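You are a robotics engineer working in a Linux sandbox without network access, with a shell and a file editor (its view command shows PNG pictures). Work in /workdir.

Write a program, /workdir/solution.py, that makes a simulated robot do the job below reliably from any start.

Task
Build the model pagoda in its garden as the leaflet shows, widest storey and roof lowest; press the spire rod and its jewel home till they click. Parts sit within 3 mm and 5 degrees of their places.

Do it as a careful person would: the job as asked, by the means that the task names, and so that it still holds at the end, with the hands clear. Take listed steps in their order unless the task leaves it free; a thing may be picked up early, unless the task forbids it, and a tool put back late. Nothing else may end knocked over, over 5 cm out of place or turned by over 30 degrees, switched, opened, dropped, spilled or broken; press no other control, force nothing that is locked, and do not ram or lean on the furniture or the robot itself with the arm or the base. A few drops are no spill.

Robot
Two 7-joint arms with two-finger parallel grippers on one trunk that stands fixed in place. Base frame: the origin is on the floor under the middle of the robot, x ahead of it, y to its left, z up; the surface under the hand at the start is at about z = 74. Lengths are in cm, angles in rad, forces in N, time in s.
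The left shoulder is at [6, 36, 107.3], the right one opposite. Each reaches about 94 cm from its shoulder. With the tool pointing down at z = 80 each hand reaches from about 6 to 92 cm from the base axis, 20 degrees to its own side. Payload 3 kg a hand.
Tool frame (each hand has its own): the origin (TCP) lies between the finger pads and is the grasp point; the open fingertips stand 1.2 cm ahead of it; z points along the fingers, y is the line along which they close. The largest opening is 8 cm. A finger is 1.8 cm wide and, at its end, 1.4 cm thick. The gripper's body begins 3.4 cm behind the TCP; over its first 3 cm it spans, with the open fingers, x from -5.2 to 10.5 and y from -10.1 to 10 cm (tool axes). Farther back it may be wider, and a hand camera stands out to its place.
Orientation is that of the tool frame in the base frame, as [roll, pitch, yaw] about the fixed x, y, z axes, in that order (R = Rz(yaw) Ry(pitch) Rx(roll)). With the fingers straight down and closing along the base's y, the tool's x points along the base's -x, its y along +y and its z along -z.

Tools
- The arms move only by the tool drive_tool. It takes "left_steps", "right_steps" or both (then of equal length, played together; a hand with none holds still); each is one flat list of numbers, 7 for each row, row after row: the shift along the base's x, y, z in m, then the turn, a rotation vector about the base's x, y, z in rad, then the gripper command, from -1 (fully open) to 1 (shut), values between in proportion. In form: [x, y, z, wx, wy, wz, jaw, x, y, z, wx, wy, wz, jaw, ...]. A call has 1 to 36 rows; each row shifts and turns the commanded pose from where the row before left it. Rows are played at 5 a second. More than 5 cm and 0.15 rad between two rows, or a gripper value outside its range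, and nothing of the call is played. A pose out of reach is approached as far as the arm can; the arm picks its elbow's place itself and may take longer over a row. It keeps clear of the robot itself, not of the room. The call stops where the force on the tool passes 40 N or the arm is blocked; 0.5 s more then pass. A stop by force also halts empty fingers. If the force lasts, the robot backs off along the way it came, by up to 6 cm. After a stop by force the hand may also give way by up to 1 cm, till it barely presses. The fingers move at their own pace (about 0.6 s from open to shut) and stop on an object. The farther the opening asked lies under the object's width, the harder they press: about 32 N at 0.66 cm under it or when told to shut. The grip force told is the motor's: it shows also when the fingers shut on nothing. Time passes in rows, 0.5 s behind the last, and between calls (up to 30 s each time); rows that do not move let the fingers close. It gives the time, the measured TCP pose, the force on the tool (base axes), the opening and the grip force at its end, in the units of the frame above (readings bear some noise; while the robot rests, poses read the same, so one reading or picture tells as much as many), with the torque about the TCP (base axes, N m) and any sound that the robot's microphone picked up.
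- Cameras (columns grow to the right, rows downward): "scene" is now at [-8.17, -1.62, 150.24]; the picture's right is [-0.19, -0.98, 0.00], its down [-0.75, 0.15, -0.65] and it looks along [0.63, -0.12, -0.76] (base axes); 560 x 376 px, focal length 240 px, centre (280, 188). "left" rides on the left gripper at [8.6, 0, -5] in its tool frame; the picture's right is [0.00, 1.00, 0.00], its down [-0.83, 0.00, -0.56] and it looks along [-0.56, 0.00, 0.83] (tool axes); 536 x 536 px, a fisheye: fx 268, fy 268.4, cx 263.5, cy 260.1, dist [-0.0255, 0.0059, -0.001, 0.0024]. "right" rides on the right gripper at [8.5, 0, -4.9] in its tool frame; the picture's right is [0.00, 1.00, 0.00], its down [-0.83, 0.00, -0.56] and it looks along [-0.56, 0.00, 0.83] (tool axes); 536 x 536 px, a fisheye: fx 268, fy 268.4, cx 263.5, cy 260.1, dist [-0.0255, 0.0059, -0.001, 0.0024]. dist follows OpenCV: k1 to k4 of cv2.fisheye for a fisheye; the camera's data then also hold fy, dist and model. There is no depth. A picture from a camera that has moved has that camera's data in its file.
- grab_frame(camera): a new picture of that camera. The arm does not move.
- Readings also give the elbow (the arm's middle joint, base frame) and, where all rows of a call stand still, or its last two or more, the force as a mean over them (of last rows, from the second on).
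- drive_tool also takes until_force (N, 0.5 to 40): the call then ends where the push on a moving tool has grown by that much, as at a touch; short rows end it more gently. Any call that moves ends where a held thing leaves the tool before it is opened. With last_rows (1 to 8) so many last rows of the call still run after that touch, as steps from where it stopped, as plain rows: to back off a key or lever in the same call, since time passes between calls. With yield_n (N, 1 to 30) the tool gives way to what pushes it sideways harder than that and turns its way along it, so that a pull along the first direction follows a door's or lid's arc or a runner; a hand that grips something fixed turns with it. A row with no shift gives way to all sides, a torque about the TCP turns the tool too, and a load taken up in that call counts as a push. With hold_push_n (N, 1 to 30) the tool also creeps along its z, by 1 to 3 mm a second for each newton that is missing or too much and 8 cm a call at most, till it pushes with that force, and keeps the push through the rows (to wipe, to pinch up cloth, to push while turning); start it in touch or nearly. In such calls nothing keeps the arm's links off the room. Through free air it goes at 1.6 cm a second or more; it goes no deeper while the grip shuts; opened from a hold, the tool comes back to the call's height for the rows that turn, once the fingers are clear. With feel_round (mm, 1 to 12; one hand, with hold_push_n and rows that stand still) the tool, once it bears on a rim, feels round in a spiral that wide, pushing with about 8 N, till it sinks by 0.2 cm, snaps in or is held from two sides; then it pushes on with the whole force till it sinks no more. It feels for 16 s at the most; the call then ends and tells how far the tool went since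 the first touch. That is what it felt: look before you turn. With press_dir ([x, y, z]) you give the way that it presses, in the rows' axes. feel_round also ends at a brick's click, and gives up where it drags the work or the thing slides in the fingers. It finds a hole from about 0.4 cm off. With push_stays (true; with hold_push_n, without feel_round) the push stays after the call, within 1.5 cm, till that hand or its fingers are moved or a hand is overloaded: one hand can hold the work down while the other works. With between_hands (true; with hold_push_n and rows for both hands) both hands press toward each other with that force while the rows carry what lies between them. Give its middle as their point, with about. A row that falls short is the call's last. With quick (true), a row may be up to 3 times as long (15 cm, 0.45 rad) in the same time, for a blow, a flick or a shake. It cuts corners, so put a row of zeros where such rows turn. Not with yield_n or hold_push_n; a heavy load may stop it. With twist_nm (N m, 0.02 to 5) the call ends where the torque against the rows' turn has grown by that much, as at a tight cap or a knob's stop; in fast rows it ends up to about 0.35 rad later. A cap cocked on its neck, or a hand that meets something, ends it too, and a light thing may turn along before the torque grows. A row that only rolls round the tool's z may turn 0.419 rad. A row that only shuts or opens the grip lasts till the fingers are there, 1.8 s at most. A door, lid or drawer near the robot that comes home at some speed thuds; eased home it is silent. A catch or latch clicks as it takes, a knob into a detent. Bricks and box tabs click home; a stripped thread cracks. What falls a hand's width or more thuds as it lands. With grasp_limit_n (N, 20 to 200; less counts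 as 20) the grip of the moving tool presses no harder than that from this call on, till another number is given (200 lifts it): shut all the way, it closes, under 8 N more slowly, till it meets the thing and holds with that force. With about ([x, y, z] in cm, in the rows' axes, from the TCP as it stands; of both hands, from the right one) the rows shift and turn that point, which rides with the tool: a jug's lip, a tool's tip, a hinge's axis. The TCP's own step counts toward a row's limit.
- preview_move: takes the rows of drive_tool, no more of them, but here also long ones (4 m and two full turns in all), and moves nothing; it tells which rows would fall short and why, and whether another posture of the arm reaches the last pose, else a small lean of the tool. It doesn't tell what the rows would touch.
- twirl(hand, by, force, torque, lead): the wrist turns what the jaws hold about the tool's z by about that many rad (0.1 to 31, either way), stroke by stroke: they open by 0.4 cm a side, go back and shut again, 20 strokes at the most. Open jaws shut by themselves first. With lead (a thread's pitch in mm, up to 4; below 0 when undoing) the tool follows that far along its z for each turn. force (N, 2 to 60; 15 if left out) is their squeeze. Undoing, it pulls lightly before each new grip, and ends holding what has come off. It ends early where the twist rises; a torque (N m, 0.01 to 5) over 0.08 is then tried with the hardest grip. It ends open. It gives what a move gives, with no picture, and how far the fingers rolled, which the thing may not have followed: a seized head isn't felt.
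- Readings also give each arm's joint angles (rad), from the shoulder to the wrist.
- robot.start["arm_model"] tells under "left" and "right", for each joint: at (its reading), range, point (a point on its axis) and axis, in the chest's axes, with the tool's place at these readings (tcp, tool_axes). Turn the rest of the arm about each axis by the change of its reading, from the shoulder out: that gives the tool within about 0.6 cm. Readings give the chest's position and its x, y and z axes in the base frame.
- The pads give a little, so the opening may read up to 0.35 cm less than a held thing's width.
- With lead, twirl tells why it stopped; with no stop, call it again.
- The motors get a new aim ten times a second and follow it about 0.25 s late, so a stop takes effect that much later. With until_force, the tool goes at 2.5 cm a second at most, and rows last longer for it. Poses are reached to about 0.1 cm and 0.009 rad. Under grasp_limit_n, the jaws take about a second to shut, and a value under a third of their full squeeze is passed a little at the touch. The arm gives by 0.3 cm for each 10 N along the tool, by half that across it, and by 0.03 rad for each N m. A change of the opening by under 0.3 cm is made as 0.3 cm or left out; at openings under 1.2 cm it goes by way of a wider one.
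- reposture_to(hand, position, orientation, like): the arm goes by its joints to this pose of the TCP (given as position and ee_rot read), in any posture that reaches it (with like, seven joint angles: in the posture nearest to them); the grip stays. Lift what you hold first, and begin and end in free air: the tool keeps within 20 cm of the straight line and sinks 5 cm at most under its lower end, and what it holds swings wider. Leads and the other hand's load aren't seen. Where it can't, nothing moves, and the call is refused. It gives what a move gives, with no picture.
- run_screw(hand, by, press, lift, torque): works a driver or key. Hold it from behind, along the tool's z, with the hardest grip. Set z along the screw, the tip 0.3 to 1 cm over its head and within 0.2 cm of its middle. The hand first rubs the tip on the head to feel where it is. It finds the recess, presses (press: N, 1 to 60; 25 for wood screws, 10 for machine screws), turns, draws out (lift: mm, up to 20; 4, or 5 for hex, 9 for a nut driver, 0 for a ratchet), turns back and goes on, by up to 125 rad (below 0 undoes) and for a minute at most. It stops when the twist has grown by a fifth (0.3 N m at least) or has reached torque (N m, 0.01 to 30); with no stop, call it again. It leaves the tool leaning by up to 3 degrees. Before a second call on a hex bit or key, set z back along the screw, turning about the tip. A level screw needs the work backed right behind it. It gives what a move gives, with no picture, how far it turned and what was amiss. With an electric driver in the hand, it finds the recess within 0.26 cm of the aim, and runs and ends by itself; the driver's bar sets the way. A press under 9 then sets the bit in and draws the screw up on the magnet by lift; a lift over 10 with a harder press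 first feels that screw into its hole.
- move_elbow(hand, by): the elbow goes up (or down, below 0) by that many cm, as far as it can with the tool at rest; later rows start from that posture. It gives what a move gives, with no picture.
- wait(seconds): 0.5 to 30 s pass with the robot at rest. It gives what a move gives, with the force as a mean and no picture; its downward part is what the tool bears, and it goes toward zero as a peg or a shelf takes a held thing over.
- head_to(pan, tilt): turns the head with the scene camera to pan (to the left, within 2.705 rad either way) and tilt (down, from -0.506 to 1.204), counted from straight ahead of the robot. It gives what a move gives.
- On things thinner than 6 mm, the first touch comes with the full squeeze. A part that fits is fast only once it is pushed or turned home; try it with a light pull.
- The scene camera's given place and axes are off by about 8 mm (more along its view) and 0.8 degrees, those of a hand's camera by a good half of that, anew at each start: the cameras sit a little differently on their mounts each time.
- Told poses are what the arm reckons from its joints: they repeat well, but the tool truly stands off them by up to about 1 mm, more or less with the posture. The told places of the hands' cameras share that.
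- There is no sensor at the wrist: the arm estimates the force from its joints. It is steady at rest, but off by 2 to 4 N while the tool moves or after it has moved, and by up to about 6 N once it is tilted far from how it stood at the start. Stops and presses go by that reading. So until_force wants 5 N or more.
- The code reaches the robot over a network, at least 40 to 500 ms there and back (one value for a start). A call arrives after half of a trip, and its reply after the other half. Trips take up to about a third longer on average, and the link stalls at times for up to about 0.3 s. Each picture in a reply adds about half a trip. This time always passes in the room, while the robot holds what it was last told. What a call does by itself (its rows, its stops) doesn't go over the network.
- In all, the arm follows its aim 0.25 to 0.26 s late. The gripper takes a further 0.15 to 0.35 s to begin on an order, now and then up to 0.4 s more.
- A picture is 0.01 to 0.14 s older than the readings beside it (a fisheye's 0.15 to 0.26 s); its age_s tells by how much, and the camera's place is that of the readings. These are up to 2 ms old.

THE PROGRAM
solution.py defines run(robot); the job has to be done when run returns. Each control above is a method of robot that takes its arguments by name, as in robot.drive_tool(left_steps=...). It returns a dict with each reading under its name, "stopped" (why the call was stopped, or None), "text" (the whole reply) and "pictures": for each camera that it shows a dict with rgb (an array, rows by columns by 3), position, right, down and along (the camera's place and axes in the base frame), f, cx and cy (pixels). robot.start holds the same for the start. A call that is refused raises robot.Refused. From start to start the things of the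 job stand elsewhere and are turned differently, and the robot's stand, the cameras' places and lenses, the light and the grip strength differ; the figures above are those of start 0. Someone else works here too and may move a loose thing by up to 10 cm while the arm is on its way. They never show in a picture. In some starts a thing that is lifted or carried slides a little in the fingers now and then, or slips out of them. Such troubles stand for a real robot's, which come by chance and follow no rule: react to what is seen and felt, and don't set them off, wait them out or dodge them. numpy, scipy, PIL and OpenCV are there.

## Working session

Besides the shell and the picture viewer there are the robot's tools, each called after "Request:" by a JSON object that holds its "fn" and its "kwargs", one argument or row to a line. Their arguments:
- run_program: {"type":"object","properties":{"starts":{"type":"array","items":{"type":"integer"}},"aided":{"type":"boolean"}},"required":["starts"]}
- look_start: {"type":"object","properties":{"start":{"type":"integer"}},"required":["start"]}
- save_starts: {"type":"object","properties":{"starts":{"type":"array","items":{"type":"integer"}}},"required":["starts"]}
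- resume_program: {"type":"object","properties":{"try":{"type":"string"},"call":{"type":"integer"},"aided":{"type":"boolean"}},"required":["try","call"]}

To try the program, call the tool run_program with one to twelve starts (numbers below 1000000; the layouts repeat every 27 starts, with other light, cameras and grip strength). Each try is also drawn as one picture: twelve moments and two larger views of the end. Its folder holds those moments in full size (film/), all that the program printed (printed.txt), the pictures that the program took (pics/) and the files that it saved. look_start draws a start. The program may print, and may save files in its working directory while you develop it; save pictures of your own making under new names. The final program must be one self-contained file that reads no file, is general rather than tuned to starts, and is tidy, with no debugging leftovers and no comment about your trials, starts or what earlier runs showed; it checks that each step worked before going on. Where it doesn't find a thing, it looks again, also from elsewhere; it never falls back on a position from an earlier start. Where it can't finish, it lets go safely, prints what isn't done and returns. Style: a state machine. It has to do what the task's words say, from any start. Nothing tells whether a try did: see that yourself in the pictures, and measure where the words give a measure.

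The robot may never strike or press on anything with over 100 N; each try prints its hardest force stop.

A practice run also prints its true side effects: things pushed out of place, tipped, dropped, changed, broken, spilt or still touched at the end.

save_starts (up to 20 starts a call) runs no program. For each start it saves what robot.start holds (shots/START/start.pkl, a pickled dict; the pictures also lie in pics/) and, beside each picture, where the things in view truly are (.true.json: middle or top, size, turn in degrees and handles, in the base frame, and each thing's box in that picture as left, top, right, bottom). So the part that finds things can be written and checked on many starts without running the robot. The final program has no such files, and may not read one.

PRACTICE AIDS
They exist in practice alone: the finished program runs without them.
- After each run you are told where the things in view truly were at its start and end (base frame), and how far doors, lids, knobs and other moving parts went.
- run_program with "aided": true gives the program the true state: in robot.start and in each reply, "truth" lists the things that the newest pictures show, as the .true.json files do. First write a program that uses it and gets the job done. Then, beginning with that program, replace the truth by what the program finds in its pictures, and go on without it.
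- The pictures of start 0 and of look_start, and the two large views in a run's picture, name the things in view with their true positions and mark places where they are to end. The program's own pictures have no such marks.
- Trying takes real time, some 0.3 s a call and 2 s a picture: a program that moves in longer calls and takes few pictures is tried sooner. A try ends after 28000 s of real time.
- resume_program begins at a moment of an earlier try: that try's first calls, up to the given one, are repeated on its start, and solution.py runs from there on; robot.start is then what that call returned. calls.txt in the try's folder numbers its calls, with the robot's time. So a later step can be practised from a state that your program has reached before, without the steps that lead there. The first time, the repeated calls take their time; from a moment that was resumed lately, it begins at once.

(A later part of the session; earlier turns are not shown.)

Request:
{"fn": "run_program", "kwargs": {
  "starts": [1,4,5,7,10,13],
  "aided": true
}}

```text
start 1: the program ran to its end; ended at 2055 s after 1024 calls; force stops 0; side effects: none; picture: runs/042_start1/film.png
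truly, at the start (base frame, cm): widest pagoda storey middle [82.5, -1.6, 75.1], turned 122.0 degrees; widest pagoda roof middle [49.1, -61.0, 75.4], turned 95.0 degrees; wide pagoda storey middle [42.8, 2.3, 75.1], turned 86.0 degrees; wide pagoda roof middle [80.2, -40.6, 75.4], turned -78.0 degrees; middling pagoda storey middle [83.9, 26.4, 75.1], turned -153.0 degrees; middling pagoda roof middle [57.3, -40.1, 75.4], turned 130.0 degrees; narrow pagoda storey middle [43.2, 22.4, 75.1], turned -151.0 degrees; narrow pagoda roof middle [76.1, -60.7, 75.4], turned -113.0 degrees; narrowest pagoda storey middle [55.7, 12.3, 75.1], turned 3.0 degrees; narrowest pagoda roof middle [80.6, -17.5, 76.0], turned 55.0 degrees; model lantern middle [58.5, 25.7, 76.3], turned 95.0 degrees; model lantern middle [80.8, 13.6, 76.3], turned -179.0 degrees; model tree middle [66.7, 3.2, 78.1], turned -35.0 degrees; model stair middle [49.8, 29.0, 75.0], turned -38.0 degrees; spire dome middle [55.8, 2.4, 74.6], turned 68.0 degrees; ring stack middle [63.2, 18.8, 75.7], turned -100.0 degrees
truly, at the end (base frame, cm): widest pagoda roof middle [62.4, -15.0, 79.5], turned -180.0 degrees; wide pagoda storey middle [62.4, -15.0, 81.0], turned 90.0 degrees; wide pagoda roof middle [62.4, -14.9, 82.8], turned -90.0 degrees; middling pagoda storey middle [62.4, -14.9, 84.3], turned -89.0 degrees; middling pagoda roof middle [62.4, -15.0, 86.1], turned -180.0 degrees; narrow pagoda storey middle [62.4, -15.0, 87.6], turned -179.0 degrees; narrow pagoda roof middle [62.4, -15.0, 89.4], turned 1.0 degrees; narrowest pagoda storey middle [62.4, -15.0, 90.9], turned -178.0 degrees; narrowest pagoda roof middle [62.4, -15.0, 93.3], turned -88.0 degrees; model lantern middle [54.6, -19.5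, 77.1], turned 0.0 degrees; model lantern middle [54.6, -10.5, 77.1], turned 179.0 degrees; model tree middle [64.3, -6.6, 78.8], turned -90.0 degrees; model stair middle [57.0, -14.9, 75.6], turned -90.0 degrees; spire dome middle [55.8, 2.4, 74.6], turned 68.0 degrees; ring stack middle [63.2, 18.8, 75.7], turned -100.0 degrees; spire rod middle [57.6, -21.8, 75.9], turned 110.0 degrees
built 14 tries 011000500010516000 cpu 413 real 2866

start 4: the program ran to its end; ended at 2189 s after 1122 calls; force stops 0; side effects: pg spire on the floor; picture: runs/042_start4/film.png
truly, at the start (base frame, cm): widest pagoda storey middle [39.0, -14.4, 75.1], turned -138.0 degrees; widest pagoda roof middle [51.6, -50.8, 75.4], turned -148.0 degrees; wide pagoda storey middle [66.4, 25.3, 75.1], turned 156.0 degrees; wide pagoda roof middle [80.7, -36.7, 75.4], turned 12.0 degrees; middling pagoda storey middle [82.7, 6.0, 75.1], turned -129.0 degrees; middling pagoda roof middle [60.3, -33.5, 75.4], turned -170.0 degrees; narrow pagoda storey middle [48.2, -8.9, 75.1], turned -175.0 degrees; narrow pagoda roof middle [75.9, -59.6, 75.4], turned 43.0 degrees; narrowest pagoda storey middle [65.3, 1.4, 75.1], turned 122.0 degrees; narrowest pagoda roof middle [74.9, -14.4, 76.0], turned -97.0 degrees; model lantern middle [54.6, 6.6, 76.3], turned 38.0 degrees; model lantern middle [66.8, 18.0, 76.3], turned -175.0 degrees; model tree middle [39.8, 27.0, 78.1], turned 126.0 degrees; model stair middle [57.7, 15.0, 75.0], turned -25.0 degrees; spire dome middle [84.0, -0.5, 74.6], turned 58.0 degrees; ring stack middle [83.0, -22.0, 75.7], turned -88.0 degrees
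truly, at the end (base frame, cm): widest pagoda roof middle [62.5, -15.0, 79.5], turned 0.0 degrees; wide pagoda roof middle [62.4, -15.0, 82.8], turned 90.0 degrees; middling pagoda roof middle [62.4, -15.0, 86.1], turned 180.0 degrees; narrow pagoda roof middle [62.4, -15.0, 89.4], turned -90.0 degrees; narrowest pagoda roof middle [62.5, -15.0, 93.3], turned 180.0 degrees; model lantern middle [54.7, -10.5, 77.1], turned 0.0 degrees; model lantern middle [54.6, -19.5, 77.1], turned -90.0 degrees; model tree middle [64.3, -6.6, 78.8], turned -89.0 degrees; model stair middle [57.0, -15.0, 75.6], turned -90.0 degrees; spire dome middle [84.0, -0.5, 74.6], turned 58.0 degrees; brown kit box middle [100.9, -65.0, 77.0], turned -95.0 degrees
built 14 tries 310010100011007000 cpu 453 real 2881

start 5: the program ran to its end; ended at 2706 s after 1316 calls; force stops 0; side effects: none; picture: runs/042_start5/film.png
truly, at the start (base frame, cm): widest pagoda storey middle [49.8, 1.1, 75.1], turned 89.0 degrees; widest pagoda roof middle [46.1, -49.2, 75.4], turned 170.0 degrees; wide pagoda storey middle [59.9, 1.6, 75.1], turned 15.0 degrees; wide pagoda roof middle [61.5, -35.9, 75.4], turned 3.0 degrees; middling pagoda storey middle [41.1, 8.0, 75.1], turned 93.0 degrees; middling pagoda roof middle [44.2, -26.5, 75.4], turned -90.0 degrees; narrow pagoda storey middle [58.9, 31.1, 75.1], turned 82.0 degrees; narrow pagoda roof middle [76.2, -50.4, 75.4], turned -146.0 degrees; narrowest pagoda storey middle [48.0, -8.6, 75.1], turned 167.0 degrees; narrowest pagoda roof middle [78.5, -11.4, 76.0], turned -88.0 degrees; model lantern middle [87.2, 1.8, 76.3], turned 2.0 degrees; model lantern middle [67.6, 2.3, 76.3], turned -128.0 degrees; model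 tree middle [82.2, 19.8, 78.1], turned -24.0 degrees; model stair middle [55.7, 14.7, 75.0], turned -141.0 degrees; spire dome middle [60.5, 8.4, 74.6], turned 112.0 degrees; ring stack middle [49.1, 21.7, 75.7], turned -170.0 degrees
truly, at the end (base frame, cm): widest pagoda storey middle [62.4, -15.0, 77.7], turned 90.0 degrees; widest pagoda roof middle [62.4, -15.0, 79.5], turned -90.0 degrees; wide pagoda storey middle [62.4, -15.0, 81.0], turned -90.0 degrees; wide pagoda roof middle [62.5, -15.0, 82.8], turned 90.0 degrees; middling pagoda storey middle [62.5, -15.0, 84.3], turned 180.0 degrees; middling pagoda roof middle [62.5, -15.0, 86.1], turned -90.0 degrees; narrow pagoda storey middle [62.5, -15.0, 87.6], turned 90.0 degrees; narrow pagoda roof middle [62.5, -15.0, 89.4], turned 0.0 degrees; narrowest pagoda storey middle [62.5, -15.0, 90.9], turned -90.0 degrees; narrowest pagoda roof middle [63.0, -14.0, 94.0], turned 56.0 degrees; model lantern middle [54.7, -10.5, 77.1], turned -180.0 degrees; model lantern middle [54.6, -19.5, 77.1], turned -90.0 degrees; model tree middle [64.4, -6.6, 78.8], turned -91.0 degrees; model stair middle [57.0, -15.0, 75.6], turned -90.0 degrees; spire dome middle [60.5, 8.4, 74.6], turned 112.0 degrees; ring stack middle [49.1, 21.7, 75.7], turned -170.0 degrees
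built 14 tries 111010000001007000 cpu 592 real 4336

start 7: the program ran to its end; ended at 1270 s after 530 calls; force stops 1, the hardest at 40 N; side effects: none; picture: runs/042_start7/film.png
truly, at the start (base frame, cm): widest pagoda storey middle [55.7, 3.8, 75.1], turned -162.0 degrees; widest pagoda roof middle [53.9, -60.3, 75.4], turned 113.0 degrees; wide pagoda storey middle [80.2, -12.2, 75.1], turned -78.0 degrees; wide pagoda roof middle [77.0, -38.3, 75.4], turned 91.0 degrees; middling pagoda storey middle [72.1, 23.5, 75.1], turned 175.0 degrees; middling pagoda roof middle [60.0, -37.7, 75.4], turned 75.0 degrees; narrow pagoda storey middle [45.5, 11.4, 75.1], turned 138.0 degrees; narrow pagoda roof middle [76.0, -56.5, 75.4], turned -22.0 degrees; narrowest pagoda storey middle [65.8, 4.1, 75.1], turned -10.0 degrees; narrowest pagoda roof middle [80.3, -23.7, 76.0], turned -43.0 degrees; model lantern middle [34.3, 10.3, 76.3], turned -112.0 degrees; model lantern middle [61.5, 22.9, 76.3], turned 25.0 degrees; model tree middle [60.2, 13.2, 78.1], turned 125.0 degrees; model stair middle [71.4, 10.3, 75.0], turned -73.0 degrees; spire dome middle [49.0, 1.5, 74.6], turned 125.0 degrees; ring stack middle [80.6, 25.2, 75.7], turned -50.0 degrees
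truly, at the end (base frame, cm): widest pagoda storey middle [55.7, 3.8, 75.1], turned -162.0 degrees; widest pagoda roof middle [53.9, -60.3, 75.4], turned 113.0 degrees; wide pagoda storey middle [80.2, -12.2, 75.1], turned -78.0 degrees; wide pagoda roof middle [77.0, -38.3, 75.4], turned 91.0 degrees; middling pagoda storey middle [72.1, 23.5, 75.1], turned 175.0 degrees; middling pagoda roof middle [38.0, -30.0, 75.4], turned 90.0 degrees; narrow pagoda storey middle [45.5, 11.4, 75.1], turned 138.0 degrees; narrow pagoda roof middle [76.0, -56.5, 75.4], turned -22.0 degrees; narrowest pagoda storey middle [65.8, 4.1, 75.1], turned -10.0 degrees; narrowest pagoda roof middle [80.3, -23.7, 76.0], turned -43.0 degrees; model lantern middle [34.3, 10.3, 76.3], turned -112.0 degrees; model lantern middle [61.5, 22.9, 76.3], turned 25.0 degrees; model tree middle [64.5, -6.3, 78.8], turned 180.0 degrees; model stair middle [57.4, -14.5, 76.5], turned -87.0 degrees; spire dome middle [49.0, 1.5, 74.6], turned 125.0 degrees; ring stack middle [80.6, 25.2, 75.7], turned -50.0 degrees
built 1 tries 290000000000000000 cpu 575 real 1915

start 10: the program ran to its end; ended at 2238 s after 953 calls; force stops 0; side effects: none; picture: runs/042_start10/film.png
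truly, at the start (base frame, cm): widest pagoda storey middle [43.6, -4.9, 75.1], turned -42.0 degrees; widest pagoda roof middle [56.8, -52.2, 75.4], turned 101.0 degrees; wide pagoda storey middle [37.8, 20.3, 75.1], turned 48.0 degrees; wide pagoda roof middle [65.0, -35.3, 75.4], turned 106.0 degrees; middling pagoda storey middle [84.0, 21.1, 75.1], turned -32.0 degrees; middling pagoda roof middle [38.9, -20.3, 75.4], turned 121.0 degrees; narrow pagoda storey middle [73.8, -8.8, 75.1], turned 10.0 degrees; narrow pagoda roof middle [76.1, -59.3, 75.4], turned -4.0 degrees; narrowest pagoda storey middle [41.6, 5.1, 75.1], turned -75.0 degrees; narrowest pagoda roof middle [75.5, -20.7, 76.0], turned -80.0 degrees; model lantern middle [82.4, 5.0, 76.3], turned -106.0 degrees; model lantern middle [66.6, 7.2, 76.3], turned 98.0 degrees; model tree middle [49.2, 14.8, 78.1], turned 54.0 degrees; model stair middle [54.9, 1.9, 75.0], turned -119.0 degrees; spire dome middle [81.3, -3.8, 74.6], turned -100.0 degrees; ring stack middle [79.3, -10.7, 75.7], turned -110.0 degrees
truly, at the end (base frame, cm): widest pagoda roof middle [62.4, -14.9, 79.5], turned -180.0 degrees; wide pagoda storey middle [62.4, -14.9, 81.0], turned 90.0 degrees; wide pagoda roof middle [62.4, -14.9, 82.8], turned -179.0 degrees; middling pagoda storey middle [62.4, -14.9, 84.3], turned 0.0 degrees; middling pagoda roof middle [62.4, -15.0, 86.1], turned -180.0 degrees; narrow pagoda storey middle [62.4, -14.9, 87.6], turned -180.0 degrees; narrow pagoda roof middle [62.4, -14.9, 89.4], turned 90.0 degrees; narrowest pagoda storey middle [62.4, -14.9, 90.9], turned 90.0 degrees; narrowest pagoda roof middle [62.4, -15.0, 93.3], turned 179.0 degrees; model lantern middle [54.6, -19.4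, 77.1], turned -90.0 degrees; model lantern middle [54.6, -10.4, 77.1], turned 90.0 degrees; model tree middle [64.4, -6.6, 78.8], turned 178.0 degrees; model stair middle [57.0, -14.9, 75.6], turned -90.0 degrees; ring stack middle [62.4, -14.9, 98.2], turned 128.0 degrees
built 18 tries 320000001100000000 cpu 332 real 3027

start 13: the program ran to its end; ended at 1021 s after 449 calls; force stops 0; side effects: none; picture: runs/042_start13/film.png
truly, at the start (base frame, cm): widest pagoda storey middle [34.1, 8.0, 75.1], turned 56.0 degrees; widest pagoda roof middle [44.1, -55.1, 75.4], turned -125.0 degrees; wide pagoda storey middle [50.1, 6.3, 75.1], turned 131.0 degrees; wide pagoda roof middle [66.1, -36.5, 75.4], turned -52.0 degrees; middling pagoda storey middle [88.2, 7.2, 75.1], turned 146.0 degrees; middling pagoda roof middle [40.3, -29.2, 75.4], turned 52.0 degrees; narrow pagoda storey middle [80.3, -12.9, 75.1], turned 6.0 degrees; narrow pagoda roof middle [65.3, -58.1, 75.4], turned -28.0 degrees; narrowest pagoda storey middle [69.0, 29.8, 75.1], turned -133.0 degrees; narrowest pagoda roof middle [75.6, -22.5, 76.0], turned -91.0 degrees; model lantern middle [62.4, 3.5, 76.3], turned -86.0 degrees; model lantern middle [71.8, -5.3, 76.3], turned -156.0 degrees; model tree middle [61.1, 19.7, 78.1], turned -177.0 degrees; model stair middle [62.4, 9.0, 75.0], turned 128.0 degrees; spire dome middle [47.0, -10.6, 74.6], turned -36.0 degrees; ring stack middle [66.9, 10.0, 75.7], turned -155.0 degrees
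truly, at the end (base frame, cm): widest pagoda storey middle [34.1, 8.0, 75.1], turned 56.0 degrees; widest pagoda roof middle [44.1, -55.1, 75.4], turned -125.0 degrees; wide pagoda storey middle [50.1, 6.3, 75.1], turned 131.0 degrees; wide pagoda roof middle [66.1, -36.5, 75.4], turned -52.0 degrees; middling pagoda storey middle [48.0, 22.3, 75.1], turned 0.0 degrees; middling pagoda roof middle [40.3, -29.2, 75.4], turned 52.0 degrees; narrow pagoda storey middle [80.3, -12.9, 75.1], turned 6.0 degrees; narrow pagoda roof middle [65.3, -58.1, 75.4], turned -28.0 degrees; narrowest pagoda storey middle [69.0, 29.8, 75.1], turned -133.0 degrees; narrowest pagoda roof middle [75.6, -22.5, 76.0], turned -91.0 degrees; model lantern middle [38.0, -4.9, 75.1], turned -1.0 degrees; model lantern middle [54.7, -10.5, 77.1], turned -180.0 degrees; model tree middle [64.4, -6.6, 78.8], turned 91.0 degrees; model stair middle [57.0, -15.0, 75.6], turned -90.0 degrees; spire dome middle [47.0, -10.6, 74.6], turned -36.0 degrees; ring stack middle [66.9, 10.0, 75.7], turned -155.0 degrees
built 3 tries 210600000000000000 cpu 270 real 1376
```

```bash
cd /workdir && ls && ls runs | tail -20 && wc -l src/* sol.py && cat solution.py
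```

```text
__pycache__
brief.py
brief2.py
build.sh
cal0.pkl
cal1.pkl
dbg.py
dev.py
devhooks.py
devrun.py
drop_test.py
ed.py
endcheck.py
exp1.py
explore1.py
f1.py
f2.py
f3.py
f4.py
f5.py
f6.py
f7.py
fitdev.py
flip_test.py
garden27.pkl
js.py
k1.py
kin.py
old
pics
rec.py
replay.py
runs
shots
sol.py
solution.py
src
src_021
src_023
src_032
src_035
src_037
src_040
start0
stats.py
stress.py
truth27.pkl
v
vlib.py
040_start66
040_start67
041_start68
041_start69
041_start70
041_start71
041_start72
041_start73
041_start74
041_start75
041_start76
041_start77
041_start78
041_start79
042_start1
042_start10
042_start13
042_start4
042_start5
042_start7
   129 src/1_geometry.py
   359 src/2_shapes.py
   306 src/3_vision.py
   294 src/4_arms.py
   399 src/5_scene.py
   324 src/6_plans.py
   111 src/7_fitting.py
   491 src/8_states.py
  2413 sol.py
  4826 total
import sys; sys.path.insert(0,'/workdir')
import drop_test
def run(robot): drop_test.main(robot,lambda i: 1 if i==1 else 0.6 if i<4 else 0.4)
```

```bash
cd /workdir && cat src/8_states*
```

```text
# ---------------------------------------------------------------- the job

# Yaw, rise and tilt in degrees of the views round the garden, for the right arm; the left one's are mirrored.
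CALIBRATION_VIEWS = [(0, 50, 0), (-55, 68, -15), (90, 35, 25), (172, 58, -5), (50, 70, -20)]
# Where to try next, in x and y, when a part meets the rim of its slot.
PECKS = [(0, 0), (0, 0), (1, 0), (-1, 0), (0, 1), (0, -1), (0.9, 0.9), (-0.9, -0.9), (0.9, -0.9), (-0.9, 0.9)]
# With the tree, the turn of whose peg is hard to see, turns in degrees are tried instead.
TREE_PECKS = [0, 3, -3, 6, -6, 1.5, -1.5, 9, -9, 0]
MOST_TRIES = 8


class Job:
    """The state machine. Each state is a method that returns the next one."""

    def __init__(self, robot):
        self.rig = Rig(robot)
        self.scene = self.slot = self.transfer = self.origin = None
        self.slots, self.views = [], []
        self.searches = self.pecks = self.looks = 0

    # ---- helpers

    @property
    def arm(self):
        return self.transfer.arm

    def obstacles(self):
        return self.scene.spheres() if self.scene else np.zeros((0, 4))

    def park(self, arm):
        parked = length(arm.pose[:3, 3] - arm.park[:3, 3]) < 2 or self.rig.travel(arm, arm.park, self.obstacles())
        if parked and arm.twist > 0.25:
            self.rig.untwist(arm)
        return parked

    def reach(self, arm, pose):
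        """Takes an empty hand to a pose, by way of its parking place if the arm has become twisted."""
        if arm.twist > 1.1:
            self.park(arm)
        return self.rig.travel(arm, pose, self.obstacles())

    def make_way(self, arm):
        """Parks the other arm, if need be after this one."""
        other = self.rig.other(arm)
        return self.park(other) or not arm.load and self.park(arm) and self.park(other)

    def bring(self, pose):
        """Takes the loaded hand to a pose; tells whether it got there."""
        arm = self.arm
        arrived = arm.holding and self.make_way(arm) and self.rig.travel(arm, pose, self.obstacles())
        if not arrived:
            self.rig.set_jaws(arm, arm.asked)
        return arrived

    def look_from(self, arm, poses, most=None):
        """Views from those of the poses that the arm can get to."""
        self.make_way(arm)
        arm.asked = OPEN
        views = (self.rig.look(arm) for pose in poses if self.reach(arm, pose))
        return list(islice(views, most))

    def look_at(self, point, distance, yaw):
        """A view of a point, along about this yaw."""
        for arm in sorted(self.rig.arms, key=lambda arm: -arm.sign * (point[1] - self.scene.middle[1])):
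            poses = [vantage(point, yaw + turn * DEGREE, 58 * DEGREE, distance * far, 0)
                     for far in (1, 1.3) for turn in (0, 50, -50, 110, -110, 180)]
            if views := self.look_from(arm, poses, 1):
                return views
        return []

    def examine(self, kind, spot, yaw):
        """Looks from three sides at a spot where a missing thing may be."""
        views = [view for turn in (0, 1.2, -1.2) for view in self.look_at(spot, 21, yaw + turn)]
        self.scene.update(views)
        if kind in self.scene.missing():
            self.scene.discover_stray(kind, spot, views)

    def look_both(self):
        return [self.rig.look(self.arm), self.rig.look(self.rig.other(self.arm))]

    def look_round(self, yaws):
        """Views of the slot along about these yaws."""
        middle = placed(self.slot.pose, self.slot.kind.shape.middle)
        return [view for yaw in yaws for view in self.look_at(middle, 20, yaw)]

    def rise(self, height):
        self.rig.drive(self.arm, straight(self.arm.aim, lifted(height) @ self.arm.pose, 1))

    def let_go(self):
        """Opens the fingers and draws the hand up."""
        arm = self.arm
        if arm.load:
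            arm.load.held, arm.load = False, None
        self.rig.set_jaws(arm, self.transfer.width + SPARE_OPENING)
        self.rise(HOVER)

    def has_room(self, tool):
        spheres = self.scene.spheres([self.transfer.body])
        return crowding(self.arm, tool, self.arm.joints, self.transfer.width, spheres, -0.15) < np.inf

    def peck(self):
        """How far beside its measured place this go tries the load."""
        if self.slot.kind is TREE:
            return yawed(TREE_PECKS[self.pecks] * DEGREE)
        step = 0.1 if self.slot.kind is STAIR or not self.slot.kind.fold else 0.14
        return frame(step * np.array([*PECKS[self.pecks], 0]))

    def over_slot(self, height, offset=np.eye(4)):
        """The tool pose that holds the load this high over its seat."""
        seat, load = self.slot.pose, self.arm.load
        twist = wrapped(yaw_of(inverse(seat) @ self.scene.garden.pose), QUARTER)
        seat = seat @ yawed(np.clip(twist, -0.004, 0.004))
        return alike(load.kind, seat, load.pose) @ lifted(height) @ offset @ inverse(self.arm.grip)

    def at_origin(self):
        """The tool pose that holds the load where and as it lay."""
        tool = self.origin @ self.transfer.hold
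        return turned_about(tool[:3, 3], turn_onto((tool @ self.arm.grip)[:3, 2], self.origin[:3, 2])) @ tool

    def gap(self):
        """How far the load still is over its seat."""
        return (inverse(self.slot.pose) @ self.arm.load.pose)[2, 3]

    def push(self, height, force, stride=0.15):
        """Lowers the load along its slot's axis to this height over its seat, or till it meets this force."""
        goal = frame(self.slot.pose[:3, 2] * (height - self.gap())) @ self.arm.pose
        return self.rig.creep(self.arm, goal, stride, force)

    def seated(self, views, least_quality):
        """Measures the part that was let go; tells whether it is home."""
        slot, body = self.slot, self.transfer.body
        miss = measure_seating(body, slot, self.scene, views)[:3, 3]
        if slot.snaps:
            return self.rig.clicked
        return body.quality > least_quality and length(miss[:2]) < 0.3 and miss[2] < slot.drop + 0.3

    def retry(self, failed_tool=None):
        if failed_tool is not None:
            self.arm.shunned.append(failed_tool)
        self.slot.tries += 1
        return self.choose

    # ---- states: getting to know the table

    def find_garden(self):
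        for arm in self.rig.arms:
            for pose in [arm.pose] + [pointing((50, y * arm.sign, TABLE + 28)) for y in (0, 25, 50)]:
                for view in self.look_from(arm, [pose]):
                    if garden := spot_garden(view):
                        self.scene = Scene(garden)
                        return self.calibrate
        return self.finish

    def calibrate(self):
        """Looks at the garden from all sides to learn how each camera sits on its hand."""
        garden = self.scene.garden
        for arm in self.rig.arms[::-1]:
            centre = garden.middle + (0, 2 * arm.sign, 0)
            views = self.look_from(arm, [vantage(centre, -arm.sign * yaw * DEGREE, rise * DEGREE, 22, tilt * DEGREE)
                                         for yaw, rise, tilt in CALIBRATION_VIEWS])
            sightings = [(view, seen) for view in views if (seen := spot_garden(view))]
            if len(sightings) > 1:
                calibrate(arm, garden, sightings)
            self.views += views
        self.slots = leaflet_steps(garden)
        return self.survey

    def survey(self):
        for arm in self.rig.arms:
            y = self.scene.middle[1] + arm.sign * np.array([13, 13, 39, 39])
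            self.views += self.look_from(arm, [pointing((*spot, TABLE + 20)) for spot in zip((45, 73, 73, 45), y)])
        self.scene.bodies += filter(None, [spot_leaflet(self.views, self.scene.garden)])
        self.scene.discover(self.views)
        self.views = []
        return self.choose

    def search(self):
        """Looks again for what is missing: closely at doubtful things, then all over the table from a new side."""
        scene, yaw = self.scene, self.searches * 2.0
        self.searches += 1
        for body in scene.doubtful():
            if body in scene.doubtful():
                views = self.look_at(body.middle, 19, yaw) + self.look_at(body.middle, 19, yaw + 1.2)
                scene.forget(body)
                scene.discover(views, 30)
        last_seen = self.arm.pose[:3, 3] * (1, 1, 0) + (0, 0, TABLE) if self.transfer else scene.garden.middle
        spots = [np.array([x, scene.middle[1] + y, TABLE]) for x in (40, 60, 80) for y in (-44, -22, 0, 22, 44)]
        views, examined = [], []
        for spot in [last_seen] + sorted(spots, key=lambda spot: length(spot - last_seen)):
            if not scene.missing():
                break
            views = views[-2:] + self.look_at(spot, 25, yaw)
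            scene.review(views[-1:])
            scene.discover(views, 35)
            for kind in scene.missing():
                for clue in scene.clues_to(kind, views[-1:])[:2]:
                    if kind in scene.missing() and all(length(clue.spot - other) > 4 for other in examined):
                        examined.append(clue.spot)
                        self.examine(kind, clue.spot, yaw)
        self.slot.tries += 2 * (self.slot.kind in scene.missing())
        return self.choose

    # ---- states: taking a part

    def choose(self):
        """Plans the next transfer."""
        slots = [slot for slot in self.slots if not slot.body]
        if not slots:
            return self.inspect
        if slots[0].tries >= MOST_TRIES:
            return self.finish
        self.slot, missing = slots[0], self.scene.missing()
        loose = [body for body in self.scene.all_of(self.slot.kind) if not body.built]
        if not loose or missing and not self.searches:
            return self.search
        planner = Planner(self.rig.arms, self.scene.bodies)
        transfer = not slots[-1].foreseen and planner.foresee(slots) or planner.plan(self.slot)
        if not transfer:
            self.scene.forget(loose[0])
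            self.slot.tries += 2
            return self.search
        self.transfer = transfer
        return self.approach

    def approach(self):
        """Goes over the part and looks whether it still lies as planned."""
        arm, body, hold = self.arm, self.transfer.body, self.transfer.hold
        planned = body.pose @ hold
        self.make_way(arm)
        arm.asked = min(self.transfer.width + SPARE_OPENING, OPEN)
        if not self.reach(arm, lifted(HOVER) @ planned):
            return self.retry(planned)
        self.scene.update([self.rig.look(arm)])
        tool = body.pose @ hold
        moved = length(tool[:3, 3] - planned[:3, 3]) > 0.8 or length(turn_between(tool, planned)) > 0.2
        return self.grasp if body in self.scene.bodies and not moved and self.has_room(tool) else self.retry()

    def grasp(self):
        """Comes down on the part and shuts the fingers."""
        arm, transfer = self.arm, self.transfer
        body, tool = transfer.body, transfer.body.pose @ transfer.hold
        self.origin = body.pose
        self.scene.handled.add(body.kind)
        self.rig.drive(arm, straight(arm.aim, lifted(HOVER) @ tool, 1))
        if self.rig.creep(arm, tool):
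            self.rig.set_jaws(arm, 0, grasp_limit_n=20 if body.kind is TREE else 200)
            if (transfer.width - 0.4 if transfer.slot else 0.3) < arm.opening < transfer.width + 0.25:
                return self.lift
        arm.shunned.append(tool)
        return self.recover

    def lift(self):
        """Raises the part; the tree's peg shows best now, against the table."""
        arm, body = self.arm, self.transfer.body
        arm.take(body, self.transfer.hold)
        self.pecks, self.looks, self.rig.clicked = 0, 0, False
        if body.kind is TREE:
            # Fingers that go on closing would squeeze the cone out, should it slide.
            self.rig.set_jaws(arm, max(arm.opening - 0.35, 0))
        self.rise(HOVER)
        if body.kind is TREE and arm.holding and self.transfer.slot:
            measure_load(arm, [self.rig.look(arm)], self.scene.bodies)
        return self.hand_over if body.upturned else self.carry

    def hand_over(self):
        """Offers an upside-down load to the other hand, which takes it by its top and so has it upright."""
        rig, giver, taker = self.rig, self.arm, self.rig.other(self.arm)
        body, width, back = giver.load, giver.load.kind.widths[0], lifted(-2 * HOVER)
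        offer, hold = meeting(giver, taker)
        taker.asked = width + SPARE_OPENING
        if not (hold is not None and self.bring(offer)
                and rig.travel(taker, body.pose @ hold @ back, np.vstack([self.obstacles(), body.spheres()]))
                and measure_load(giver, self.look_both()[::-1], self.scene.bodies)):
            return self.carry
        rig.drive(taker, straight(taker.aim, body.pose @ hold @ lifted(-2.5), 1))
        if rig.creep(taker, body.pose @ hold):
            rig.set_jaws(taker, 0, grasp_limit_n=200)
        if abs(taker.opening - width) < 0.4:
            giver.load = None
            taker.take(body, hold)
            self.origin = body.kind.rest(UPRIGHT, *MEETING_PLACE[:2], 0)
            self.transfer = replace(self.transfer, arm=taker, hold=hold, width=width)
        empty = rig.other(self.arm)
        rig.set_jaws(empty, max(empty.opening, width) + SPARE_OPENING)
        rig.drive(empty, straight(empty.aim, empty.pose @ back, 1))
        return self.put_aside if empty is giver else self.carry

    def recover(self):
        """The hand has missed or lost its part: looks for it afresh, at its slot first if that is near."""
        slot = self.arm.load and self.transfer.slot
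        self.let_go()
        if slot and length((slot.pose - self.arm.pose)[:2, 3]) < 7:
            return self.locate
        self.scene.forget(self.transfer.body)
        self.scene.update([self.rig.look(self.arm)])
        return self.retry()

    def carry(self):
        arm, slot = self.arm, self.transfer.slot
        goal = self.transfer.target @ inverse(arm.grip)
        height = slot.depth - slot.drop + FAR if slot else FAR
        nearer = frame((*12 * unit(arm.points[0, :2] - arm.pose[:2, 3]), 6)) @ arm.pose
        arrived = self.bring(lifted(height) @ goal) or self.bring(nearer) and self.bring(lifted(height) @ goal)
        if not arm.holding:
            return self.recover
        if not arrived:
            arm.shunned.append(goal)
            return self.take_back
        return self.watch if slot else self.set_down

    def take_back(self):
        """Brings a load that can't be placed back to where it came from."""
        self.slot.tries += 1
        return self.set_down if self.bring(lifted(2) @ self.at_origin()) else self.put_aside

    def put_aside(self):
        """Brings the load over any free spot that the arm can get to."""
        arm = self.arm
        for tool in Planner(self.rig.arms, self.scene.bodies).berths(arm, self.at_origin(), self.transfer.width):
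            if not arm.holding or self.bring(lifted(2) @ tool):
                break
        return self.set_down if arm.holding else self.recover

    def set_down(self):
        """Lowers the load till it touches, and looks how it has come to rest."""
        arm = self.arm
        lowest = placed(arm.load.pose, arm.load.shape.corners)[:, 2].min()
        fingers = box_gap(arm.pose[None], finger_boxes(self.transfer.width + SPARE_OPENING), np.zeros((0, 4)))[0]
        self.rig.creep(arm, lifted(max(TABLE - 0.15 - lowest, 0.05 - fingers)) @ arm.pose, 0.25, 6)
        self.let_go()
        self.slot.tries += 0.25
        self.scene.update([self.rig.look(arm)])
        return self.choose

    # ---- states: fitting it

    def watch(self):
        """Brings the other hand's camera beside the slot."""
        arm, slot = self.arm, self.slot
        observer = self.rig.other(arm)
        hand = np.vstack([arm.spheres(), arm.load.spheres()])
        stroke = [hand + (0, 0, height - FAR, 0) for height in (slot.drop - slot.depth, FAR, HOVER)]
        observer.asked = OPEN
        for pose in islice(lookouts(observer, arm, slot, self.scene.bodies, np.vstack([self.obstacles(), *stroke])), 40):
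            if self.rig.travel(observer, pose, np.vstack([self.obstacles(), arm.load.spheres()])):
                break
        return self.align

    def align(self):
        """Measures the load against its slot, and steers it till it hangs just over the mouth."""
        arm, slot, scene = self.arm, self.slot, self.scene
        views, expected = self.look_both(), slot.pose
        self.looks += 1
        if not arm.holding:
            return self.recover
        if not scene.locate_model(views) or not measure_load(arm, views, scene.bodies) or self.looks > 6:
            return self.take_back
        if length(slot.pose[:3, 3] - expected[:3, 3]) > 1:
            self.transfer.target = alike(slot.kind, slot.target, arm.load.pose)
            return self.carry
        measure_joint(arm, scene, views)
        if not self.has_room(self.over_slot(slot.drop)):
            return self.take_back
        goal = self.over_slot(slot.poise)
        miss = inverse(goal @ arm.grip) @ arm.load.pose
        if length(miss[:3, 3]) < 0.25 and length(turn_between(goal, arm.pose)) < 3 * DEGREE:
            return self.tip_in if slot.kind is STAIR else self.insert
        self.rig.steer(arm, goal)
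        return self.align

    def insert(self):
        """Pushes the load home; after each stop it goes on from where the chamfers have led it."""
        slot = self.slot
        self.rig.steer(self.arm, self.over_slot(slot.depth + 0.2, self.peck()))
        for force in 8, 12, 16:
            before = self.gap()
            if self.push(slot.drop - 0.15, force) or not slot.drop + 0.25 < self.gap() < before - 0.04:
                break
        if self.gap() > slot.depth - 0.35:
            return self.back_off
        return self.press if slot.snaps else self.release

    def tip_in(self):
        """Leads a part without chamfers in by one corner, and stands it up against the socket's walls."""
        arm, depth = self.arm, self.slot.depth
        seat = self.over_slot(0, self.peck()) @ arm.grip

        def tool(x, y, z, tip):
            tipped = turned_about((-1.1, 1.49, 0.2), tip * np.array([-8, -12, 0]) * DEGREE)
            return seat @ frame((x, y, depth + z)) @ tipped @ inverse(arm.grip)

        self.rig.steer(arm, tool(0.25, -0.25, 0.3, 1))
        way = (0.25, -0.25, -0.2, 1), (-0.1, 0.07, -0.2, 1), (-0.15, 0.07, -0.2, 0), (-0.13, 0.04, -depth - 0.15, 0)
        for waypoint in way:
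            if not self.rig.creep(arm, tool(*waypoint), 0.15, 10):
                break
        if 0.25 < self.gap() < depth - 0.1:
            self.push(-0.15, 16)
        return self.release if self.gap() < depth - 0.35 else self.back_off

    def back_off(self):
        """Lifts the load off the rim for another go."""
        self.rise(self.slot.poise - min(self.gap(), self.slot.depth))
        self.pecks, self.looks = self.pecks + 1, 0
        return self.align if self.pecks < len(PECKS) else self.take_back

    def press(self):
        """Presses harder and harder till the part clicks, then follows it right home."""
        for force in 14, 20, 26, 32:
            if not self.rig.clicked:
                self.push(-1.2, force, 0.1)
        self.push(-0.6, 12, 0.1)
        return self.release

    def release(self):
        """Takes up the play in the pagoda's joints so that the load stands on its axis, and lets go."""
        arm, slot = self.arm, self.slot
        aside = (slot.place - arm.load.pose)[:2, 3] * (slot.base.base is not None)
        self.rig.steer(arm, frame((*aside.clip(-0.35, 0.35), 0)) @ arm.pose)
        self.let_go()
        return self.press_top if slot.snaps and not self.rig.clicked else self.verify

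    def press_top(self):
        """Presses a part that the grip could not bring home with a fingertip on its top."""
        arm, slot = self.arm, self.slot
        top = placed(slot.pose, (0, 0, slot.kind.shape.high[2]))
        self.rig.set_jaws(arm, 0)
        self.make_way(arm)
        for yaw in 0, 0.8, -0.8, 1.6, -1.6:
            tool = pointing(top, yaw) @ frame((0, 0.65, -1.2))
            if self.rig.travel(arm, lifted(2) @ tool, np.vstack([self.obstacles(), self.transfer.body.spheres()])):
                for force in 14, 22, 30:
                    if not self.rig.clicked:
                        self.rig.creep(arm, lifted(-1.2) @ tool, 0.1, force)
                self.rise(HOVER)
                break
        self.rig.set_jaws(arm, OPEN)
        return self.verify

    def verify(self):
        """Looks whether the part sits in its slot."""
        done = self.seated(self.look_both(), 0.4)
        self.park(self.rig.other(self.arm))
        return self.tick_off if done or self.seated(self.look_round((0.7, -0.7)), 0.4) else self.locate

    def locate(self):
        """Finds how a part lies that has dropped or stuck at its slot, if it is there."""
        scene, body = self.scene, self.transfer.body
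        scene.forget(body)
        views = self.look_round((0, 0.9, -0.9))
        if body.kind.fold:
            scene.register(views)
            body.pose = spot_askew(self.slot, views, scene.bodies).pose
        done = self.seated(views, CONVINCING)
        scene.bodies += [body] * bool(done or body.quality > PLAUSIBLE)
        return self.tick_off if done else self.retry()

    def tick_off(self):
        """Counts the part as built."""
        slot, body = self.slot, self.transfer.body
        body.pose, body.built, slot.body = alike(body.kind, slot.pose, body.pose), True, body
        return self.choose

    def inspect(self):
        """Looks whether the tree and the lanterns have kept their places while the pagoda went up."""
        scene, (tree, stair, *lanterns) = self.scene, self.slots[:4]
        views = [view for slot, yaw in [(tree, -0.7), (tree, -1.8), (stair, -0.6), (stair, 0.6)]
                 for view in self.look_at(slot.body.middle, 21, yaw)]
        scene.register(views)
        for slot in tree, *lanterns:
            if knocked := knocked_out(slot, views, scene.bodies):
                scene.forget(slot.body)
                scene.bodies += [knocked] * bool(knocked.quality > CONVINCING)
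                slot.body, slot.tries = None, slot.tries + 2
        return self.finish if all(slot.body for slot in self.slots) else self.choose

    def finish(self):
        """Takes the hands away and tells what isn't done."""
        for arm in self.rig.arms * 2:
            self.park(arm)
        undone = [slot.kind.name for slot in self.slots if not slot.body] if self.slots else ["garden not found"]
        if undone:
            print("Not done:", ", ".join(undone))
        return None


def run(robot):
    job = Job(robot)
    state = job.find_garden
    while state:
        state = state()
```

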